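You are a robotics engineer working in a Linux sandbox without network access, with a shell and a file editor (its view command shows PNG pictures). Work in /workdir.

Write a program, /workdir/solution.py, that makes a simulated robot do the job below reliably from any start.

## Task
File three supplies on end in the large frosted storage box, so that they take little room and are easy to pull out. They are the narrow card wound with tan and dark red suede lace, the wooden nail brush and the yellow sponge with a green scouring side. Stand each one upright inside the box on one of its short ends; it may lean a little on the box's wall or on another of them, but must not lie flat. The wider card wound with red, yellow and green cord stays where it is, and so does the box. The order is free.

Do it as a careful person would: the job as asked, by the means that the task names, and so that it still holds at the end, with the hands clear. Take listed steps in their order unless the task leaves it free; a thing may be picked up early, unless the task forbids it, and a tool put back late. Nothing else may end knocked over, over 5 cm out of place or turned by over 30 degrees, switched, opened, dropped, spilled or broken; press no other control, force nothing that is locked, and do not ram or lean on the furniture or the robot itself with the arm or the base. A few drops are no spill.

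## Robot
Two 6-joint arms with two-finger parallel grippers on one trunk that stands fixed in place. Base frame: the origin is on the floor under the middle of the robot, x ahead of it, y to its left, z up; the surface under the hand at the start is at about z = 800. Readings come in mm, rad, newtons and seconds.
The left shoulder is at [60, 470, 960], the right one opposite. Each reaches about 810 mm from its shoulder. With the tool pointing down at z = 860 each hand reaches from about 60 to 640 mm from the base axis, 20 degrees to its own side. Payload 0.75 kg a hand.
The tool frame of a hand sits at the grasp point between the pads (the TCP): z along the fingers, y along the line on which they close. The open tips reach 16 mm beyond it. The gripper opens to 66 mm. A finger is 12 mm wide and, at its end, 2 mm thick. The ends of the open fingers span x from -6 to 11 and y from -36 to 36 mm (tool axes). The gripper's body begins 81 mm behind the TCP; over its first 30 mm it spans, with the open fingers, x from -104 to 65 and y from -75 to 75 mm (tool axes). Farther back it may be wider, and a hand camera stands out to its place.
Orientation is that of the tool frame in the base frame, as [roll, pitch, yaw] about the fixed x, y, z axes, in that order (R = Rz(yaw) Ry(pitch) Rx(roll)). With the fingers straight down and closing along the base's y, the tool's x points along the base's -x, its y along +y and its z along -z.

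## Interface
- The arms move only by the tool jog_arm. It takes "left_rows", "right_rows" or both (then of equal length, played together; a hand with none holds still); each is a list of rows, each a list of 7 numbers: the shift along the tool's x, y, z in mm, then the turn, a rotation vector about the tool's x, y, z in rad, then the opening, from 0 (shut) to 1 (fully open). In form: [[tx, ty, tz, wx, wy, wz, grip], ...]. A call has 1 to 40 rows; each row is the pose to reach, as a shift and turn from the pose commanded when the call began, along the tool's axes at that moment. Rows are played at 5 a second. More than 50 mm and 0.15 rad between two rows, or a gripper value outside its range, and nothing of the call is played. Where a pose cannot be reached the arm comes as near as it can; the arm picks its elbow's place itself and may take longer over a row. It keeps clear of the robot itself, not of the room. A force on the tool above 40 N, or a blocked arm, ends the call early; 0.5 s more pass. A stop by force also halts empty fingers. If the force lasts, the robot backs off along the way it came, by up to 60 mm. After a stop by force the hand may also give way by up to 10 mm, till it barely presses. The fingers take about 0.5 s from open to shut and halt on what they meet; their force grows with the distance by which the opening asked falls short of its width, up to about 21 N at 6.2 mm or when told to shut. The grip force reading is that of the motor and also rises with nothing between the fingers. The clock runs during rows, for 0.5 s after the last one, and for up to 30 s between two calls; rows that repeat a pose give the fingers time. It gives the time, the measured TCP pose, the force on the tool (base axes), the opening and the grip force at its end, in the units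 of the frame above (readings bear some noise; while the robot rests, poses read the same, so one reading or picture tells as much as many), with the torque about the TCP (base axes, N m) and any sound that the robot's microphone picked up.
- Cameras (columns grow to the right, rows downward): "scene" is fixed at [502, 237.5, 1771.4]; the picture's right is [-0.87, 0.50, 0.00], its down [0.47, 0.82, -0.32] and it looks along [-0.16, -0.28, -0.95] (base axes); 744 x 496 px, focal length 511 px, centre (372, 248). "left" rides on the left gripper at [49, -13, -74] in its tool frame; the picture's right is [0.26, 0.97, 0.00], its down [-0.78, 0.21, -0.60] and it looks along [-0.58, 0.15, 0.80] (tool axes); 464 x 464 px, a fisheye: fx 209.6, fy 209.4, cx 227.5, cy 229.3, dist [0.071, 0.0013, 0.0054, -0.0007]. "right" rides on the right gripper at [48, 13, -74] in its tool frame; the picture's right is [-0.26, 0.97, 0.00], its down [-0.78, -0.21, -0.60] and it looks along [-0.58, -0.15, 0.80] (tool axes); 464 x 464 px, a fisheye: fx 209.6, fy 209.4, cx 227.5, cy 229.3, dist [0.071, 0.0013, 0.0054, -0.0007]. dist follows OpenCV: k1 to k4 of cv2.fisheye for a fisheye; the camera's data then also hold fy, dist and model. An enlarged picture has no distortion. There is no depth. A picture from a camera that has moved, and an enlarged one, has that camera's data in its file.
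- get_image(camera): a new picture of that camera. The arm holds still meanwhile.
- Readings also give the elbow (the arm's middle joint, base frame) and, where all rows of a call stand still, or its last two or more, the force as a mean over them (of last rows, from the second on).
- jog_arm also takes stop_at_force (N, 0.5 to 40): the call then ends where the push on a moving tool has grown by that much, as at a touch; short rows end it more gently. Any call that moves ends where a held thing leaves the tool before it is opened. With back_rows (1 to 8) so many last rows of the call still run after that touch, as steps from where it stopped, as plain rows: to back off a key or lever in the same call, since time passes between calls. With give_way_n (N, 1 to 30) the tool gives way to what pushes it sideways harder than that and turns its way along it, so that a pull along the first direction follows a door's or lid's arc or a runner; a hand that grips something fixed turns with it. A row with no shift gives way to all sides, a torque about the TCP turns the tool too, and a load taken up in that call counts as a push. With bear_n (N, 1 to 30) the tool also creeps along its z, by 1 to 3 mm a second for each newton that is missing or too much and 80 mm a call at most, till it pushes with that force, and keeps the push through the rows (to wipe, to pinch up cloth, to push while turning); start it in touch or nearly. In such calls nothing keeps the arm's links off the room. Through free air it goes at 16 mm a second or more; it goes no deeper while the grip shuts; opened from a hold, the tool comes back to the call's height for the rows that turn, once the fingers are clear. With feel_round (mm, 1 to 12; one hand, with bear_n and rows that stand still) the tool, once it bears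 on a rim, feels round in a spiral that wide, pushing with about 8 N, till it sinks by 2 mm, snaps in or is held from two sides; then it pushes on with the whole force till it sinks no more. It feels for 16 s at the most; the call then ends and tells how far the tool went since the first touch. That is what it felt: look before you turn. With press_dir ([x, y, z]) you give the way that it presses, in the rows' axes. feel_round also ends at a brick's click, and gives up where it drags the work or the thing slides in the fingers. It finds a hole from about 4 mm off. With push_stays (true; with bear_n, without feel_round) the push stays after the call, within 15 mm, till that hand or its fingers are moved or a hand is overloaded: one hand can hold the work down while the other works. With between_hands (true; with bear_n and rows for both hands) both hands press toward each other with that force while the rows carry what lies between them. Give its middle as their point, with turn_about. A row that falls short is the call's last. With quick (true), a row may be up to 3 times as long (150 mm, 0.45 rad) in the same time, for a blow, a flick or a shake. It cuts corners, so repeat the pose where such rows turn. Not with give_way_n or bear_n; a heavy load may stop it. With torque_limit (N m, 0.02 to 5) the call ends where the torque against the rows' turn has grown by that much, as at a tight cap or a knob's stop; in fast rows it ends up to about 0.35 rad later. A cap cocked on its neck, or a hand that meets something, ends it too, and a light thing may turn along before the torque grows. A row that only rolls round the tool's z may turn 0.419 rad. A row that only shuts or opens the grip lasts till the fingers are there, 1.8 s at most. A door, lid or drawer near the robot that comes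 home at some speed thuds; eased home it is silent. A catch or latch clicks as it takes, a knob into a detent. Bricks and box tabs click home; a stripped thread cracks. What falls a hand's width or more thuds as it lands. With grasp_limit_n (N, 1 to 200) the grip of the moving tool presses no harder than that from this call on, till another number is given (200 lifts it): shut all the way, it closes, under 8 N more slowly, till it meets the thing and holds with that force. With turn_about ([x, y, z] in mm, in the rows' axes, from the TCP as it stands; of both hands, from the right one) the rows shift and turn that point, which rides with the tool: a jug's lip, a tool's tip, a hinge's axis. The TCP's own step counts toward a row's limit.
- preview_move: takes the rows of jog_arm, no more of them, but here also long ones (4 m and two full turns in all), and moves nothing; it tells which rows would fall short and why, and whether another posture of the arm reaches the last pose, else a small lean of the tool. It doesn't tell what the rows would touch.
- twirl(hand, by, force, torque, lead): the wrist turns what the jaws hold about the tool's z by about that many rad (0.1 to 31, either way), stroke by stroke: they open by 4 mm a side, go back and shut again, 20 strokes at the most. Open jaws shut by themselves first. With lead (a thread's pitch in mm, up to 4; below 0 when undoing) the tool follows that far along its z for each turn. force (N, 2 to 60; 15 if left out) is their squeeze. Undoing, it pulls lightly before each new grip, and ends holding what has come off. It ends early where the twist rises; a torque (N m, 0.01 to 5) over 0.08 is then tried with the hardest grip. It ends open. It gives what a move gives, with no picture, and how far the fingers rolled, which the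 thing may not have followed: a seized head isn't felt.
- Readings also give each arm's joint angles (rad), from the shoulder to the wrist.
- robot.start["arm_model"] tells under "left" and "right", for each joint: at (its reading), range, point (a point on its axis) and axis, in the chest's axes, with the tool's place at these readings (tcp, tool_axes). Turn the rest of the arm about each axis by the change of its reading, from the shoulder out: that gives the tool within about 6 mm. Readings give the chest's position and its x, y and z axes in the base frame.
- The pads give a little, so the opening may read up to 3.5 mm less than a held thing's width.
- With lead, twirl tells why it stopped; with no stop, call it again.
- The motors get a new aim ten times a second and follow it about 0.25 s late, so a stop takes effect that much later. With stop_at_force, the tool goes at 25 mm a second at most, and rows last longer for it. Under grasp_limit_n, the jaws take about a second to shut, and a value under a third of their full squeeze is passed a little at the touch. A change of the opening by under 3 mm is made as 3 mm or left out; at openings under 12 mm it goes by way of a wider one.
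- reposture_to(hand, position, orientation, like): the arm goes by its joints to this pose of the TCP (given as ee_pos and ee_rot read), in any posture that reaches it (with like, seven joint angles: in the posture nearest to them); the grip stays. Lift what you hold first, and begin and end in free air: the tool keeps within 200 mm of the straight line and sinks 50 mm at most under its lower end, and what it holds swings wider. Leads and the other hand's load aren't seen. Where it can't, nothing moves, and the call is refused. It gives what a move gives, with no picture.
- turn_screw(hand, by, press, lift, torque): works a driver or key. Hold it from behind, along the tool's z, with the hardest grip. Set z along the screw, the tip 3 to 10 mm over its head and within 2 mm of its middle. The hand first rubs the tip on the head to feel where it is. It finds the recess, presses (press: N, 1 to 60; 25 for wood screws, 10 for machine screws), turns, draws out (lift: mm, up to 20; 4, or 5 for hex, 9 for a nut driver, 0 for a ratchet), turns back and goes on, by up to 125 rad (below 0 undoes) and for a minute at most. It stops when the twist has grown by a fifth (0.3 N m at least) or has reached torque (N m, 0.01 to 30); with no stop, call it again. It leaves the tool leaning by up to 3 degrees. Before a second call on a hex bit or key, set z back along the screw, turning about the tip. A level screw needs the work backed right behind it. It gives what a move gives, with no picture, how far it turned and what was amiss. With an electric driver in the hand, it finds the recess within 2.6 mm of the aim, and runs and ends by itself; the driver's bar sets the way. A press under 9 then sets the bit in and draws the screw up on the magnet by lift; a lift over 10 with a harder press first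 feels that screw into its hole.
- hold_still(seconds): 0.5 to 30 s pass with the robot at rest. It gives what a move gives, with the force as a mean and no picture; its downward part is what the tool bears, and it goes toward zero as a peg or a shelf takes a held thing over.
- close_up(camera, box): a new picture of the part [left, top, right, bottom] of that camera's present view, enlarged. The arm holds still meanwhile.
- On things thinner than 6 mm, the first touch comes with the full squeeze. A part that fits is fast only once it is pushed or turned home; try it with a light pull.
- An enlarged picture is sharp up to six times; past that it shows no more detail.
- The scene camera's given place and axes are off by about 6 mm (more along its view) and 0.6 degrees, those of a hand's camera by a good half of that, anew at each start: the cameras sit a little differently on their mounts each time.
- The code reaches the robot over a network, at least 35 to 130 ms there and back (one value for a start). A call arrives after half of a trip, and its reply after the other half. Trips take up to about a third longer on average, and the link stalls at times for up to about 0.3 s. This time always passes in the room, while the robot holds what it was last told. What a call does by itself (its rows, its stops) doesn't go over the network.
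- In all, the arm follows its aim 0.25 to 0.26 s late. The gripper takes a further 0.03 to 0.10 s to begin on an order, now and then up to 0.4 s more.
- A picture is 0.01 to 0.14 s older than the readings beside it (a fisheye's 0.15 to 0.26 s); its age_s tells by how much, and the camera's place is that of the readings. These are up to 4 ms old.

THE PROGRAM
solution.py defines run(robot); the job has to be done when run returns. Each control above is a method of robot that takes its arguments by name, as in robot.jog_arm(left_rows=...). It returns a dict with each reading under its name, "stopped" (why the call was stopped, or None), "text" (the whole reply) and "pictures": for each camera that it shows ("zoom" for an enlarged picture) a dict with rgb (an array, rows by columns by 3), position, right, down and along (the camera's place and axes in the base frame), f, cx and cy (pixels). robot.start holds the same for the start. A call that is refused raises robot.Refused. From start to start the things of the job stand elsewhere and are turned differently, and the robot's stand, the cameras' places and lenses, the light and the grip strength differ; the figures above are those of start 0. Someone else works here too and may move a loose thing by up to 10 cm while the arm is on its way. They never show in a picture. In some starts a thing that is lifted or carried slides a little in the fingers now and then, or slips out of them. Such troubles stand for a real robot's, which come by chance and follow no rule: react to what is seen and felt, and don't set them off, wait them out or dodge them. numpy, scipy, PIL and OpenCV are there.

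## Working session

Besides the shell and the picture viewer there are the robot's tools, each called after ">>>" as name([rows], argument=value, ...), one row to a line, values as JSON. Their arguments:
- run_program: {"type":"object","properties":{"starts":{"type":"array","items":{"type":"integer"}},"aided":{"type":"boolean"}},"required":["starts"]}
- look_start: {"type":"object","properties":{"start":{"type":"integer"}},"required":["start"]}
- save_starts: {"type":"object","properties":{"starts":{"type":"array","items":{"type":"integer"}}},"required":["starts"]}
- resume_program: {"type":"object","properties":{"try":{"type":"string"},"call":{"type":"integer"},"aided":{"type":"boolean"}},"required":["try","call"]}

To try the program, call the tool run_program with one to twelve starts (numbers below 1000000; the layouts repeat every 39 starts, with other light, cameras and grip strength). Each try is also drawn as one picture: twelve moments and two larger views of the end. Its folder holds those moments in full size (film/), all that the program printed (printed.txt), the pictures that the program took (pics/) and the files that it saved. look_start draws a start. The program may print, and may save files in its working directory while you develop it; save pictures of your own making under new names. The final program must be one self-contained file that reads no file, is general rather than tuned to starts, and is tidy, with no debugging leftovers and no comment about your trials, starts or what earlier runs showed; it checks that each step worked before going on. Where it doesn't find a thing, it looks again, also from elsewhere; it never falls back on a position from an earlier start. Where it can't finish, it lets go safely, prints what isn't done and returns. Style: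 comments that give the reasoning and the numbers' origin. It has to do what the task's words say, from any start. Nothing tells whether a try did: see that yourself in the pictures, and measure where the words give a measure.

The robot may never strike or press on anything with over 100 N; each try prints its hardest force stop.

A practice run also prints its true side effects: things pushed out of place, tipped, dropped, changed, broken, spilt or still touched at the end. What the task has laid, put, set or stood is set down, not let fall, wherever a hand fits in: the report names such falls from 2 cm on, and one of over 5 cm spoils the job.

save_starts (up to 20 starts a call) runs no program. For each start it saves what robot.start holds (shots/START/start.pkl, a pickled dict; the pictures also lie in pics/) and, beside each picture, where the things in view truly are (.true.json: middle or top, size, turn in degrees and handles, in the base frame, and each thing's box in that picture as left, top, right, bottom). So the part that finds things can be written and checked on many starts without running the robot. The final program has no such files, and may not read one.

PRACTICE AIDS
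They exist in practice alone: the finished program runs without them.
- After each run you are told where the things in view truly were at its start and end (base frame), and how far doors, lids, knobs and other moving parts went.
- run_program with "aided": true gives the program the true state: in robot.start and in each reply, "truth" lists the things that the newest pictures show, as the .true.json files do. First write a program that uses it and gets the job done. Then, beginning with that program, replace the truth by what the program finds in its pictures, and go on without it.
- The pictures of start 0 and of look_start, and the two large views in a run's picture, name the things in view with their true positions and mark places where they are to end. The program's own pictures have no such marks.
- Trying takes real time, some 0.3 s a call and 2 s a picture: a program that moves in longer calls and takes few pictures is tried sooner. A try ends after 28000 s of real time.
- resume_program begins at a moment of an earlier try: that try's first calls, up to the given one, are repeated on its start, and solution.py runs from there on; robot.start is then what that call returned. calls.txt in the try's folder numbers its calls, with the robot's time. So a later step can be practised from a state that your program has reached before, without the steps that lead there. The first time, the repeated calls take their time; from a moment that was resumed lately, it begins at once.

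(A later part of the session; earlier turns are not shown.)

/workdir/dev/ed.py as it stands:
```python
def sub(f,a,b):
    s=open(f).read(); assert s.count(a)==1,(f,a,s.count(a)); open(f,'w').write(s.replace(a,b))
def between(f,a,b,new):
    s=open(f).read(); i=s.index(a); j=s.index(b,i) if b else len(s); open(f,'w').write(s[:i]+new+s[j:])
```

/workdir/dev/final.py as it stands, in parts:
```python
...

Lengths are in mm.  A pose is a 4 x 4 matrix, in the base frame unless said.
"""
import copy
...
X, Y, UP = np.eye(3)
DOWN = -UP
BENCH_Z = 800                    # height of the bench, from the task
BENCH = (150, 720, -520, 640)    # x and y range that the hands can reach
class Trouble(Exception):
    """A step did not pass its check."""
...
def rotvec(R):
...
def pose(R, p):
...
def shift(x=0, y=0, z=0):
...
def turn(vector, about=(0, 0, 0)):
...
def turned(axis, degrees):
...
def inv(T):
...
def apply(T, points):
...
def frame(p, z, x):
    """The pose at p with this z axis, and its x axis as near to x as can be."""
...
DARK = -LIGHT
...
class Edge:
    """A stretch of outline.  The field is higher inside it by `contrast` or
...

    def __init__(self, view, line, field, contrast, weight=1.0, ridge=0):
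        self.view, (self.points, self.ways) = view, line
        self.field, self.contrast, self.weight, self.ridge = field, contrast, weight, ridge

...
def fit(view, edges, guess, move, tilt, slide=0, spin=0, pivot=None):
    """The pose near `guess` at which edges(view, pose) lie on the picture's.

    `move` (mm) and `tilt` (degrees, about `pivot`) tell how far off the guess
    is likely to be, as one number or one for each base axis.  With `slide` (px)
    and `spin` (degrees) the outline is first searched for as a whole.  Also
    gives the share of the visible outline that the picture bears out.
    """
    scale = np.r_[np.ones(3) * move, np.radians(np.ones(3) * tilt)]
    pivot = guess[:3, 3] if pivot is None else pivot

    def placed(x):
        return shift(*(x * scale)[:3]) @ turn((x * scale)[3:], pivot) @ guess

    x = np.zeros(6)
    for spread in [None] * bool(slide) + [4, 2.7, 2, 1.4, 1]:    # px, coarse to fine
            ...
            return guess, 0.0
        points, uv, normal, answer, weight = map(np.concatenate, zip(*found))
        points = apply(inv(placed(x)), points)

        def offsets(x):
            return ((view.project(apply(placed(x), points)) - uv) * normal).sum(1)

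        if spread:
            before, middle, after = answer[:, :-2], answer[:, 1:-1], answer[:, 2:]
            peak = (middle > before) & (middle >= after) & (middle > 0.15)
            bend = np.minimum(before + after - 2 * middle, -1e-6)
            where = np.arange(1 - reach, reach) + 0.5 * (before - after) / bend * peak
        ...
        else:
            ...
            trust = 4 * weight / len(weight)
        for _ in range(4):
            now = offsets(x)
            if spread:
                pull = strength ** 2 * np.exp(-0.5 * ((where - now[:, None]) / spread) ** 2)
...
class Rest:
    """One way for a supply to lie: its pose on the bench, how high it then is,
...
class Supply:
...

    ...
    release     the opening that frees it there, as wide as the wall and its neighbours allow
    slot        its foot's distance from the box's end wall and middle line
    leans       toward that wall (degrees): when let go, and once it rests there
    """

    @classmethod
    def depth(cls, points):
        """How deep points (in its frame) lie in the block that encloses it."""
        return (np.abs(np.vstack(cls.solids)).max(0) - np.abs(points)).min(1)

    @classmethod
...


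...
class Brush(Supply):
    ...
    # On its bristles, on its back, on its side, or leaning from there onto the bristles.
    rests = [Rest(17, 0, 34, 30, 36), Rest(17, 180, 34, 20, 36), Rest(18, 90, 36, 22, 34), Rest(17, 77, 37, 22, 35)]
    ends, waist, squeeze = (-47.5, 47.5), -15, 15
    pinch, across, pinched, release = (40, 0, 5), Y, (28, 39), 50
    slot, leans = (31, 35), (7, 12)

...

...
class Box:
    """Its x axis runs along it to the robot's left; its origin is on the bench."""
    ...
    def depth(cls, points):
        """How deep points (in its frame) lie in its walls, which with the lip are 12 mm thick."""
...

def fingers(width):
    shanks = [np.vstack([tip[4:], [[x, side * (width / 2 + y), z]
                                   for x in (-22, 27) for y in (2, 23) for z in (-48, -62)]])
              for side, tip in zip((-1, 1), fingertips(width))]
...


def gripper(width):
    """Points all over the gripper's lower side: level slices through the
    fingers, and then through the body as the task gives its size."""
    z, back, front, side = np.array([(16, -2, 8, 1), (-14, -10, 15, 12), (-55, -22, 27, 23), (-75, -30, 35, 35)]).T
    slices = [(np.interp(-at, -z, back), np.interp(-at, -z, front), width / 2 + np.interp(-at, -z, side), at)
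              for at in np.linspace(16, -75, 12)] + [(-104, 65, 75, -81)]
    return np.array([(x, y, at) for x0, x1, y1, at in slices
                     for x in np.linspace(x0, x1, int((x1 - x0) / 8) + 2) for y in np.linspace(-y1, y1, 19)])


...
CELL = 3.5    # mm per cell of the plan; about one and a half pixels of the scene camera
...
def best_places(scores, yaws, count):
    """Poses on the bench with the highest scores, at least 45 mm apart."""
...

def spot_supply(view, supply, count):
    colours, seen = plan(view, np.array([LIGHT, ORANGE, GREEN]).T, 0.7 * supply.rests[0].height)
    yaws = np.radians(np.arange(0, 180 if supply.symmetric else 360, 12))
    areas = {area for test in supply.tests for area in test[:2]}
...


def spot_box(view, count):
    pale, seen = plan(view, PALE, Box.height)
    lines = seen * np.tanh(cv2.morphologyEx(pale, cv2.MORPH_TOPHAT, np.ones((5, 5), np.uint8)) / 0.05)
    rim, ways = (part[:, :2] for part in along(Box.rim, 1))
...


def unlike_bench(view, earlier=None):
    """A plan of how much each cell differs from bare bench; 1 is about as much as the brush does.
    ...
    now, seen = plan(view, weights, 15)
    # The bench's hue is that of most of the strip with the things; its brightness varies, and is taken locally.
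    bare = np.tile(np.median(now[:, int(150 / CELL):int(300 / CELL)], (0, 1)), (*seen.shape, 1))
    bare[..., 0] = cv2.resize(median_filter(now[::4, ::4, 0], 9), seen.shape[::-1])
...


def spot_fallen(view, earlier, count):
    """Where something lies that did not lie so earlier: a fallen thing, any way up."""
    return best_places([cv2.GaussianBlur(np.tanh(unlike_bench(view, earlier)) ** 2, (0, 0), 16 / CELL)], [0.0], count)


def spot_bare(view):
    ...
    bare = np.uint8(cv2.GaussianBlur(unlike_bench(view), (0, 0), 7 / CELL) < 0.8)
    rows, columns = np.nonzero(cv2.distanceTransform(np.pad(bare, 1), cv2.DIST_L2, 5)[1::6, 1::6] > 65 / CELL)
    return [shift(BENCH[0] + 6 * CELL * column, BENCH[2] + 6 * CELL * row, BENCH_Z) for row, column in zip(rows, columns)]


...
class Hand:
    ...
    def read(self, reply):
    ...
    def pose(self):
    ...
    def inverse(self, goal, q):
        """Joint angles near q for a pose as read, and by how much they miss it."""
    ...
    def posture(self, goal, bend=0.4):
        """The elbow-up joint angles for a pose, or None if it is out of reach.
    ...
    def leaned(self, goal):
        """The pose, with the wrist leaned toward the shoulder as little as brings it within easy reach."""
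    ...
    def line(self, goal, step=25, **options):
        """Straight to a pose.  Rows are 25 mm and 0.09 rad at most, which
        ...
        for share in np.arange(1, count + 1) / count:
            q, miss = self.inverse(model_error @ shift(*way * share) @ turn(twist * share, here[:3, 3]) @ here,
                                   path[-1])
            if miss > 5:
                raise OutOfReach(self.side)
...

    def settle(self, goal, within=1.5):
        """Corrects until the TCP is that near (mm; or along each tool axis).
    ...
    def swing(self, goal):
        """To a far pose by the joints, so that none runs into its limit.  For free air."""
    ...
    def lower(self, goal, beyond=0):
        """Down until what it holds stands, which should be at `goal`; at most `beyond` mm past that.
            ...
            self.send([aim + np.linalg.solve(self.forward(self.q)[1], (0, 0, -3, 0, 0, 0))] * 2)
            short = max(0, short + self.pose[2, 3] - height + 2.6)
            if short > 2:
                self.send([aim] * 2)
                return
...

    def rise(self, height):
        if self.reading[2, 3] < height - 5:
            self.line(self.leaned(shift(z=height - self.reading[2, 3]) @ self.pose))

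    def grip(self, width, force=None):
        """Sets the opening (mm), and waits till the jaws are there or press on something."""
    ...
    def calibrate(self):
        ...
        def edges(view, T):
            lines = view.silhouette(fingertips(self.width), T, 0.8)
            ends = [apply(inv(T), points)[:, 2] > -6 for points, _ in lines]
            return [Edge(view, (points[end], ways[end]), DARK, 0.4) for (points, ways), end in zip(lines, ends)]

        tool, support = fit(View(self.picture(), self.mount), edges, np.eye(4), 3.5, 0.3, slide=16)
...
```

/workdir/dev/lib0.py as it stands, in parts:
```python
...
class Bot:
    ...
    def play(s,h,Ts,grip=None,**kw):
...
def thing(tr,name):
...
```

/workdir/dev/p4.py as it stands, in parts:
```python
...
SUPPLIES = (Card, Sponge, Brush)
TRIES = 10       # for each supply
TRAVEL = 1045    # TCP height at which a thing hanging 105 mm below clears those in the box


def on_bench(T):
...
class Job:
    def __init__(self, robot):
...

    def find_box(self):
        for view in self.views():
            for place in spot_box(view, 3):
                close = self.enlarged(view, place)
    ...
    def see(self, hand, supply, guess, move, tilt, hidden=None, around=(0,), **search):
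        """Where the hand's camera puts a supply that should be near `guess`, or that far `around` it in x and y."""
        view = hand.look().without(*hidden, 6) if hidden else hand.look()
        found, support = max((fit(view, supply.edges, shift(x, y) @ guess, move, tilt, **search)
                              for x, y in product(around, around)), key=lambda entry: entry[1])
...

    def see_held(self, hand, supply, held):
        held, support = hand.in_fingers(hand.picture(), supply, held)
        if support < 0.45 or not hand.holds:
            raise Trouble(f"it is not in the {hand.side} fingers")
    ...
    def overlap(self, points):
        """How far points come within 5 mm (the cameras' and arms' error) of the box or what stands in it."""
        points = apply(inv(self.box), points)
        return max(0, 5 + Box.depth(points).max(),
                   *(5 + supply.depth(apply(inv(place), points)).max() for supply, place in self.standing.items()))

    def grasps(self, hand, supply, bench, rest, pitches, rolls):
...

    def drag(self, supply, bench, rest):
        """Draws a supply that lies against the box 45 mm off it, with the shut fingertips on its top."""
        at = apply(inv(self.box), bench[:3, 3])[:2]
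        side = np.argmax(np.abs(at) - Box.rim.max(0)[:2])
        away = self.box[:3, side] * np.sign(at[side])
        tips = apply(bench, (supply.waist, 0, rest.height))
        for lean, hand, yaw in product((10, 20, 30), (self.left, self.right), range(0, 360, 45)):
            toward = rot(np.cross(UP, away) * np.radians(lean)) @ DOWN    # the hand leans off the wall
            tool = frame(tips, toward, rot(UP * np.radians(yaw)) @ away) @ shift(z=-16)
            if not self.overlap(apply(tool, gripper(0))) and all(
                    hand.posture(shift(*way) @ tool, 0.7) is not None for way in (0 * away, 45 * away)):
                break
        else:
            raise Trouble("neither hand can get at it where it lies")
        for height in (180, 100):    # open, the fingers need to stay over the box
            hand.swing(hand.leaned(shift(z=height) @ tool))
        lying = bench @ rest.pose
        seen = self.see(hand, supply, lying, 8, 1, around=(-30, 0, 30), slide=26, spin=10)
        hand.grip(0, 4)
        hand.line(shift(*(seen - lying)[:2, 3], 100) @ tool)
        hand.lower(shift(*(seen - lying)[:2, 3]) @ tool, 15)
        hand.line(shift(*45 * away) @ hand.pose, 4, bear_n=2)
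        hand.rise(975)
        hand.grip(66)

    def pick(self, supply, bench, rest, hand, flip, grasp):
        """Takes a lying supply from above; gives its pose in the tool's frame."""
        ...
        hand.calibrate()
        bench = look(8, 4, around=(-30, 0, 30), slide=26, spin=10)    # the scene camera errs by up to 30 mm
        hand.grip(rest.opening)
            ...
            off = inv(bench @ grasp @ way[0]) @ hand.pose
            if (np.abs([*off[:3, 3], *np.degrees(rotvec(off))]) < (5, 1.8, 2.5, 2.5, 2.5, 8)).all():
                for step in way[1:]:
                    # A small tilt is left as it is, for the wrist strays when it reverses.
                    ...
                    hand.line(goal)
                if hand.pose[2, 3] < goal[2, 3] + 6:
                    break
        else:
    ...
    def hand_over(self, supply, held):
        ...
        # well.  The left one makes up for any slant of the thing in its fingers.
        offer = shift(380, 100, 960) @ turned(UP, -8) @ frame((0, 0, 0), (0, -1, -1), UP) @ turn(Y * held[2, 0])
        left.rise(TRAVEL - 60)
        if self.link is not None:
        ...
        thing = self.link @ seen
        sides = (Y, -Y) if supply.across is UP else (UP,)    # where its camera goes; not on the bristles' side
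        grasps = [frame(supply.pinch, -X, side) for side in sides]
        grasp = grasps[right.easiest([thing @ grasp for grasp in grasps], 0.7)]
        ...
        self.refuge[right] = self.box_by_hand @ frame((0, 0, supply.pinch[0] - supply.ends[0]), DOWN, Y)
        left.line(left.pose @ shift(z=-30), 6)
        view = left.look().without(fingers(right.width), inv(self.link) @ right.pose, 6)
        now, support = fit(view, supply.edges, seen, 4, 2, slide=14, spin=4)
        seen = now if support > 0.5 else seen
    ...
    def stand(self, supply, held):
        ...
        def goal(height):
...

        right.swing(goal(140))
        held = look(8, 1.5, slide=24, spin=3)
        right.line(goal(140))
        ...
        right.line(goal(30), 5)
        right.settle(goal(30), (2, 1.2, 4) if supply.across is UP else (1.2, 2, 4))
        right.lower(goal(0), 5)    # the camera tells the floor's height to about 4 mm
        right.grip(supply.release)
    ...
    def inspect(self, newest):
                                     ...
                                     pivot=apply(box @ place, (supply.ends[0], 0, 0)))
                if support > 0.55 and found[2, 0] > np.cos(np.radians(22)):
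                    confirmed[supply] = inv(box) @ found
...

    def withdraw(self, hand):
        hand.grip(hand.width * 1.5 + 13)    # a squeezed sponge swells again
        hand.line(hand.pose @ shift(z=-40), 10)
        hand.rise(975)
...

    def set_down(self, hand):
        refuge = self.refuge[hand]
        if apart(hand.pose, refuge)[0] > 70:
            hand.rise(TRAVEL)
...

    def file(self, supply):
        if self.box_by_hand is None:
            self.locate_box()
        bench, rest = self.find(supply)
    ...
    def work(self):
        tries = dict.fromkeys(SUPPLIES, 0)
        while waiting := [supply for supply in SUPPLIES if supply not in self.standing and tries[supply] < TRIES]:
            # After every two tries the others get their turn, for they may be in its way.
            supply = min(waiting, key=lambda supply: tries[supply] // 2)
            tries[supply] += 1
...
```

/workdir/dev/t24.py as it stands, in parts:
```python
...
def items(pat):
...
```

```bash
cd /workdir/dev
cat > x4.py <<'EOF'
from ed import *
between('p4.py', '''    def drag(self, supply, bench, rest):''', '''    def pick(self''', '''    def drag(self, supply, bench, rest):
        """Draws a supply that lies against the box 45 mm off it, which makes room
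        for a finger.  The shut fingertips bear on its top, leaning away from the wall."""
        at = apply(inv(self.box), bench[:3, 3])[:2]
        side = np.argmax(np.abs(at) - Box.rim.max(0)[:2])
        away = self.box[:3, side] * np.sign(at[side])
        pull, tips = shift(*45 * away), apply(bench, (supply.waist, 0, rest.height))
        for lean, hand, yaw in product((0.2, 0.4, 0.6), (self.left, self.right), range(0, 360, 45)):
            tool = frame(tips, DOWN - lean * away, turned(UP, yaw)[:3, :3] @ away) @ shift(z=-16)
            if (not self.overlap(apply(tool, gripper(0)))
                    and all(hand.posture(T, 0.7) is not None for T in (tool, pull @ tool))):
                break
        else:
            raise Trouble("neither hand can get at it where it lies")
        for height in (180, 100):    # the open fingers stay over the rim
            hand.swing(hand.leaned(shift(z=height) @ tool))
        lying = bench @ rest.pose
        seen = self.see(hand, supply, lying, 8, 1, around=SCENE_ERROR, slide=26, spin=10)
        tool = shift(*(seen - lying)[:2, 3]) @ tool
        hand.grip(0, 4)
        hand.line(shift(z=100) @ tool)
        hand.lower(tool, 15)
        hand.line(pull @ hand.pose, 4, bear_n=2)
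        self.withdraw(hand)

''')
sub('p4.py', '''around=(-30, 0, 30), slide=26, spin=10)    # the scene camera errs by up to 30 mm''', '''around=SCENE_ERROR, slide=26, spin=10)''')
sub('p4.py', '''TRIES = 10       # for each supply
TRAVEL = 1045    # TCP height at which a thing hanging 105 mm below clears those in the box
''', '''TRIES = 10                    # for each supply
TRAVEL = 1045                 # TCP height at which a thing hanging 105 mm below clears those in the box
SCENE_ERROR = (-30, 0, 30)    # the scene camera's 0.6 degrees are 10 mm on the bench; three times that
''')
sub('p4.py', '''                if support > 0.55 and found[2, 0] > np.cos(np.radians(22)):''', '''                # From so near, nearly all of an outline shows; a fallen thing shares a part of it.
                if support > 0.76 and found[2, 0] > np.cos(np.radians(22)):''')
EOF
python3 x4.py; sh mk.sh; awk 'length > 110 {print FILENAME": "FNR": "length}' p1.py p2.py p3.py p4.py; tail -c 50 p1.py | od -c | tail -3; python3 -m pyflakes final.py 2>&1 | head; python3 -m pycodestyle --max-line-length=110 final.py 2>&1 | head -30
```

```text
p2.py: 120: 116
p2.py: 179: 115
p2.py: 248: 112
p2.py: 260: 118
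p2.py: 267: 122
p3.py: 158: 111
p3.py: 243: 112
p4.py: 159: 116
p4.py: 209: 115
p4.py: 326: 112
p4.py: 348: 111
p4.py: 477: 114
0000040       r   e   t   u   r   n       b   e   s   t   [   1   ]  \n
0000060  \n  \n
0000062
python3.13: No module named pyflakes
python3.13: No module named pycodestyle
```

```bash
cd /workdir/dev
cat > x5.py <<'EOF'
from ed import *
sub('p2.py', '''    rests = [Rest(17, 0, 34, 30, 36), Rest(17, 180, 34, 20, 36), Rest(18, 90, 36, 22, 34), Rest(17, 77, 37, 22, 35)]
''', '''    rests = [Rest(17, 0, 34, 30, 36), Rest(17, 180, 34, 20, 36),
             Rest(18, 90, 36, 22, 34), Rest(17, 77, 37, 22, 35)]
''')
sub('p2.py', '''    z, back, front, side = np.array([(16, -2, 8, 1), (-14, -10, 15, 12), (-55, -22, 27, 23), (-75, -30, 35, 35)]).T
    slices = [(np.interp(-at, -z, back), np.interp(-at, -z, front), width / 2 + np.interp(-at, -z, side), at)
              for at in np.linspace(16, -75, 12)] + [(-104, 65, 75, -81)]
    return np.array([(x, y, at) for x0, x1, y1, at in slices
                     for x in np.linspace(x0, x1, int((x1 - x0) / 8) + 2) for y in np.linspace(-y1, y1, 19)])
''', '''    z, back, front, side = np.transpose([(-75, -30, 35, 35), (-55, -22, 27, 23),
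                                         (-14, -10, 15, 12), (16, -2, 8, 1)])
    slices = [(np.interp(at, z, back), np.interp(at, z, front), width / 2 + np.interp(at, z, side), at)
              for at in np.linspace(16, -75, 12)] + [(-104, 65, 75, -81)]
    return np.array([(x, y, at) for x0, x1, y1, at in slices
                     for x in np.linspace(x0, x1, int((x1 - x0) / 8) + 2)
                     for y in np.linspace(-y1, y1, 19)])
''')
sub('p2.py', '''    # The bench's hue is that of most of the strip with the things; its brightness varies, and is taken locally.
''', '''    # The bench's hue is that of most of the strip with the things, x = 300 to 450;
    # its brightness varies, and is taken locally.
''')
sub('p2.py', '''    return best_places([cv2.GaussianBlur(np.tanh(unlike_bench(view, earlier)) ** 2, (0, 0), 16 / CELL)], [0.0], count)
''', '''    change = np.tanh(unlike_bench(view, earlier)) ** 2
    blobs = cv2.GaussianBlur(change, (0, 0), 16 / CELL)    # half the narrowest supply's width
    return best_places([blobs], [0.0], count)
''')
sub('p2.py', '''    rows, columns = np.nonzero(cv2.distanceTransform(np.pad(bare, 1), cv2.DIST_L2, 5)[1::6, 1::6] > 65 / CELL)
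    return [shift(BENCH[0] + 6 * CELL * column, BENCH[2] + 6 * CELL * row, BENCH_Z) for row, column in zip(rows, columns)]
''', '''    room = CELL * cv2.distanceTransform(np.pad(bare, 1), cv2.DIST_L2, 5)[1::6, 1::6]
    return [shift(BENCH[0] + 6 * CELL * column, BENCH[2] + 6 * CELL * row, BENCH_Z)
            for row, column in np.argwhere(room > 65)]
''')
sub('p3.py', '''            q, miss = self.inverse(model_error @ shift(*way * share) @ turn(twist * share, here[:3, 3]) @ here,
                                   path[-1])
''', '''            between = shift(*way * share) @ turn(twist * share, here[:3, 3]) @ here
            q, miss = self.inverse(model_error @ between, path[-1])
''')
sub('p3.py', '''            ends = [apply(inv(T), points)[:, 2] > -6 for points, _ in lines]
            return [Edge(view, (points[end], ways[end]), DARK, 0.4) for (points, ways), end in zip(lines, ends)]
''', '''            ends = [apply(inv(T), points)[:, 2] > -6 for points, _ in lines]    # the straight last 22 mm
            return [Edge(view, (points[end], ways[end]), DARK, 0.4)
                    for (points, ways), end in zip(lines, ends)]
''')
sub('p4.py', '''        """Where the hand's camera puts a supply that should be near `guess`, or that far `around` it in x and y."""
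''', '''        """Where the hand's camera puts a supply that should be near `guess`, or that
        far `around` it in x and y.  `hidden` are solids in front of it, and their pose."""
''')
sub('p4.py', '''        return max(0, 5 + Box.depth(points).max(),
                   *(5 + supply.depth(apply(inv(place), points)).max() for supply, place in self.standing.items()))
''', '''        things = {Box: np.eye(4), **self.standing}
        return max(0, *(5 + thing.depth(apply(inv(place), points)).max() for thing, place in things.items()))
''')
sub('p4.py', '''        offer = shift(380, 100, 960) @ turned(UP, -8) @ frame((0, 0, 0), (0, -1, -1), UP) @ turn(Y * held[2, 0])
''', '''        slant = turn(Y * held[2, 0])
        offer = shift(380, 100, 960) @ turned(UP, -8) @ frame((0, 0, 0), (0, -1, -1), UP) @ slant
''')
sub('p4.py', '''        sides = (Y, -Y) if supply.across is UP else (UP,)    # where its camera goes; not on the bristles' side
''', '''        sides = (Y, -Y) if supply.across is UP else (UP,)    # for its camera; never the bristles' side
''')
sub('p4.py', '''        while waiting := [supply for supply in SUPPLIES if supply not in self.standing and tries[supply] < TRIES]:
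''', '''        while waiting := [supply for supply in SUPPLIES
                          if supply not in self.standing and tries[supply] < TRIES]:
''')
EOF
python3 x5.py; sh mk.sh; awk 'length > 110 {print FILENAME": "FNR": "length}' p1.py p2.py p3.py p4.py; grep -n -B3 -A3 "^# ------" final.py | head -70; tail -3 final.py | od -c | tail -3
```

```text
39-        super().__init__(f"it is out of the {side} arm's reach")
40-
41-
42:# ---------------------------------------------------------------- geometry
43-
44-def unit(v):
45-    return np.asarray(v, float) / np.linalg.norm(v)
--
115-    return at(t), at(t + 0.2) - at(t - 0.2)
116-
117-
118:# ---------------------------------------------------------------- pictures
119-
120-# Weights on log(R, G, B).  In logs a difference between two spots does not
121-# depend on exposure or colour cast, and the last three hardly on shade.
--
333-    return best[1]
334-
335-
336:# ---------------------------------------------------------------- the things
337-# All shapes were measured on enlarged pictures.  A supply's x axis runs toward
338-# the end that will be on top, its z axis out of the face that lay uppermost.
339-
--
521-                     for y in np.linspace(-y1, y1, 19)])
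522-
523-
524:# ---------------------------------------------------------------- searching the bench
525-
526-CELL = 3.5    # mm per cell of the plan; about one and a half pixels of the scene camera
527-
--
609-            for row, column in np.argwhere(room > 65)]
610-
611-
612:# ---------------------------------------------------------------- one arm
613-
614-class Hand:
615-    """One arm with its gripper and camera.
--
867-                   key=lambda entry: entry[1])
868-
869-
870:# ---------------------------------------------------------------- the job
871-
872-# The card goes first because its sharp outline shows how the hands truly sit;
873-# the brush, wood against wood, relies on that.
0000020  \n                   J   o   b   (   r   o   b   o   t   )   .
0000040   w   o   r   k   (   )  \n
0000047
```

```bash
cd /workdir/dev
cat > x6.py <<'EOF'
from ed import *
sub('p1.py', '''Lengths are in mm.  A pose is a 4 x 4 matrix, in the base frame unless said.
''', '''Each step ends with a check.  If that fails, the hands put down what they hold
and clear the view, and the thing is looked for anew.

Lengths are in mm.  A pose is a 4 x 4 matrix, in the base frame unless said.
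''')
sub('p1.py', '''    and `spin` (degrees) the outline is first searched for as a whole.  Also
    gives the share of the visible outline that the picture bears out.
''', '''    and `spin` (degrees) the outline is first searched for as a whole.  Also
    gives the support: the share of the visible outline that the picture bears out.
''')
sub('p1.py', '''            before, middle, after = answer[:, :-2], answer[:, 1:-1], answer[:, 2:]
''', '''            # Candidates for each point are the peaks of its answer, placed by a parabola.
            before, middle, after = answer[:, :-2], answer[:, 1:-1], answer[:, 2:]
''')
sub('p1.py', '''        for _ in range(4):
            now = offsets(x)
''', '''        for _ in range(4):    # Gauss-Newton steps, with the guess as a prior
            now = offsets(x)
''')
sub('p1.py', '''    def __init__(self, view, line, field, contrast, weight=1.0, ridge=0):
''', '''    def __init__(self, view, line, field, contrast, weight=1.0, ridge=0):
''')
sub('p2.py', '''# All shapes were measured on enlarged pictures.  A supply's x axis runs toward
# the end that will be on top, its z axis out of the face that lay uppermost.
''', '''# Shapes, colours and contrasts are measured on enlarged pictures.  A supply's x
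# axis runs toward the end that will be on top, its z axis out of its upper face.
''')
sub('p2.py', '''    slot        its foot's distance from the box's end wall and middle line
    leans       toward that wall (degrees): when let go, and once it rests there
    """
''', '''    slot        its foot's distance from the box's end wall and middle line
    leans       toward that wall (degrees): when let go, and once it rests there

    A leaning thing is let go just past its balance, with room for an opening
    finger between it and the rim.  Card and sponge share one half of the box's
    width, one behind the other with 15 mm between them; the brush has the other.
    """
''')
sub('p2.py', '''def spot_supply(view, supply, count):
''', '''def spot_supply(view, supply, count):
    """The places at which most of a supply's colour tests come out as usual."""
''')
sub('p2.py', '''def spot_box(view, count):
''', '''def spot_box(view, count):
    """The places at which thin pale lines, at the rim's height, make up most of a rim."""
''')
sub('p2.py', '''def fingers(width):
''', '''def fingers(width):
    """All of the fingers that the hand's camera sees."""
''')
sub('p3.py', '''    def rise(self, height):
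''', '''    def rise(self, height):
        """Straight up until the TCP is at least that high."""
''')
sub('p3.py', '''            short = max(0, short + self.pose[2, 3] - height + 2.6)
            if short > 2:
''', '''            short = max(0, short + self.pose[2, 3] - height + 2.6)    # a free step is 3 mm, give or take
            if short > 2:
''')
sub('p4.py', '''    def find_box(self):
''', '''    def find_box(self):
        """Sets `box`.  Its lines are faint and may be half hidden, so it needs little support."""
''')
sub('p4.py', '''    def see_held(self, hand, supply, held):
''', '''    def see_held(self, hand, supply, held):
        """Checks by sight and feel that a supply is still held; gives its pose in the tool's frame."""
''')
sub('p4.py', '''            if (np.abs([*off[:3, 3], *np.degrees(rotvec(off))]) < (5, 1.8, 2.5, 2.5, 2.5, 8)).all():
''', '''            # In mm and degrees; tightest across the jaws, where there is the least play.
            if (np.abs([*off[:3, 3], *np.degrees(rotvec(off))]) < (5, 1.8, 2.5, 2.5, 2.5, 8)).all():
''')
sub('p4.py', '''                if hand.pose[2, 3] < goal[2, 3] + 6:
''', '''                if hand.pose[2, 3] < goal[2, 3] + 6:    # any higher, a finger stands on something
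''')
sub('p4.py', '''        left.line(left.pose @ shift(z=-30), 6)
''', '''        left.line(left.pose @ shift(z=-30), 6)
        # The thing may have sprung a little when let go; the left camera sees it best.
''')
sub('p4.py', '''        right.swing(goal(140))
''', '''        # Two looks: with its foot 35 mm over the rim, and again just over the floor.
        right.swing(goal(140))
''')
sub('p4.py', '''        right.settle(goal(30), (2, 1.2, 4) if supply.across is UP else (1.2, 2, 4))
''', '''        right.settle(goal(30), (2, 1.2, 4) if supply.across is UP else (1.2, 2, 4))    # finest to the wall
''')
sub('p4.py', '''    def withdraw(self, hand):
''', '''    def withdraw(self, hand):
        """Opens only as far as frees the thing, and backs off it."""
''')
sub('p4.py', '''    def set_down(self, hand):
''', '''    def set_down(self, hand):
        """Lowers what a hand holds to where it lay (left) or to the middle of the box (right)."""
''')
sub('p4.py', '''    def file(self, supply):
''', '''    def file(self, supply):
        """One try at a supply, from wherever it lies now."""
''')
EOF
python3 x6.py; sh mk.sh; awk 'length > 110 {print FILENAME": "FNR": "length}' p1.py p2.py p3.py p4.py; python3 - <<'EOF'
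import ast,builtins,re
src=open('/workdir/dev/final.py').read(); t=ast.parse(src)
names=[n.id for n in ast.walk(t) if isinstance(n,ast.Name) and isinstance(n.ctx,ast.Load)]+[n.attr for n in ast.walk(t) if isinstance(n,ast.Attribute) and isinstance(n.ctx,ast.Load)]
defs=[n.name for n in ast.walk(t) if isinstance(n,(ast.FunctionDef,ast.ClassDef))]+[n.id for n in ast.walk(t) if isinstance(n,ast.Name) and isinstance(n.ctx,ast.Store)]+[n.attr for n in ast.walk(t) if isinstance(n,ast.Attribute) and isinstance(n.ctx,ast.Store)]+[a.arg for n in ast.walk(t) if isinstance(n,ast.arguments) for a in n.args]
print('unused',sorted(set(defs)-set(names)))
print(len(src.split('\n')))
EOF
```

```text
unused ['_']
1385
```

```bash
cd /workdir; cp dev/final.py solution.py; cp dev/final.py dev/final_v1.py
```

```text
(no output)
```

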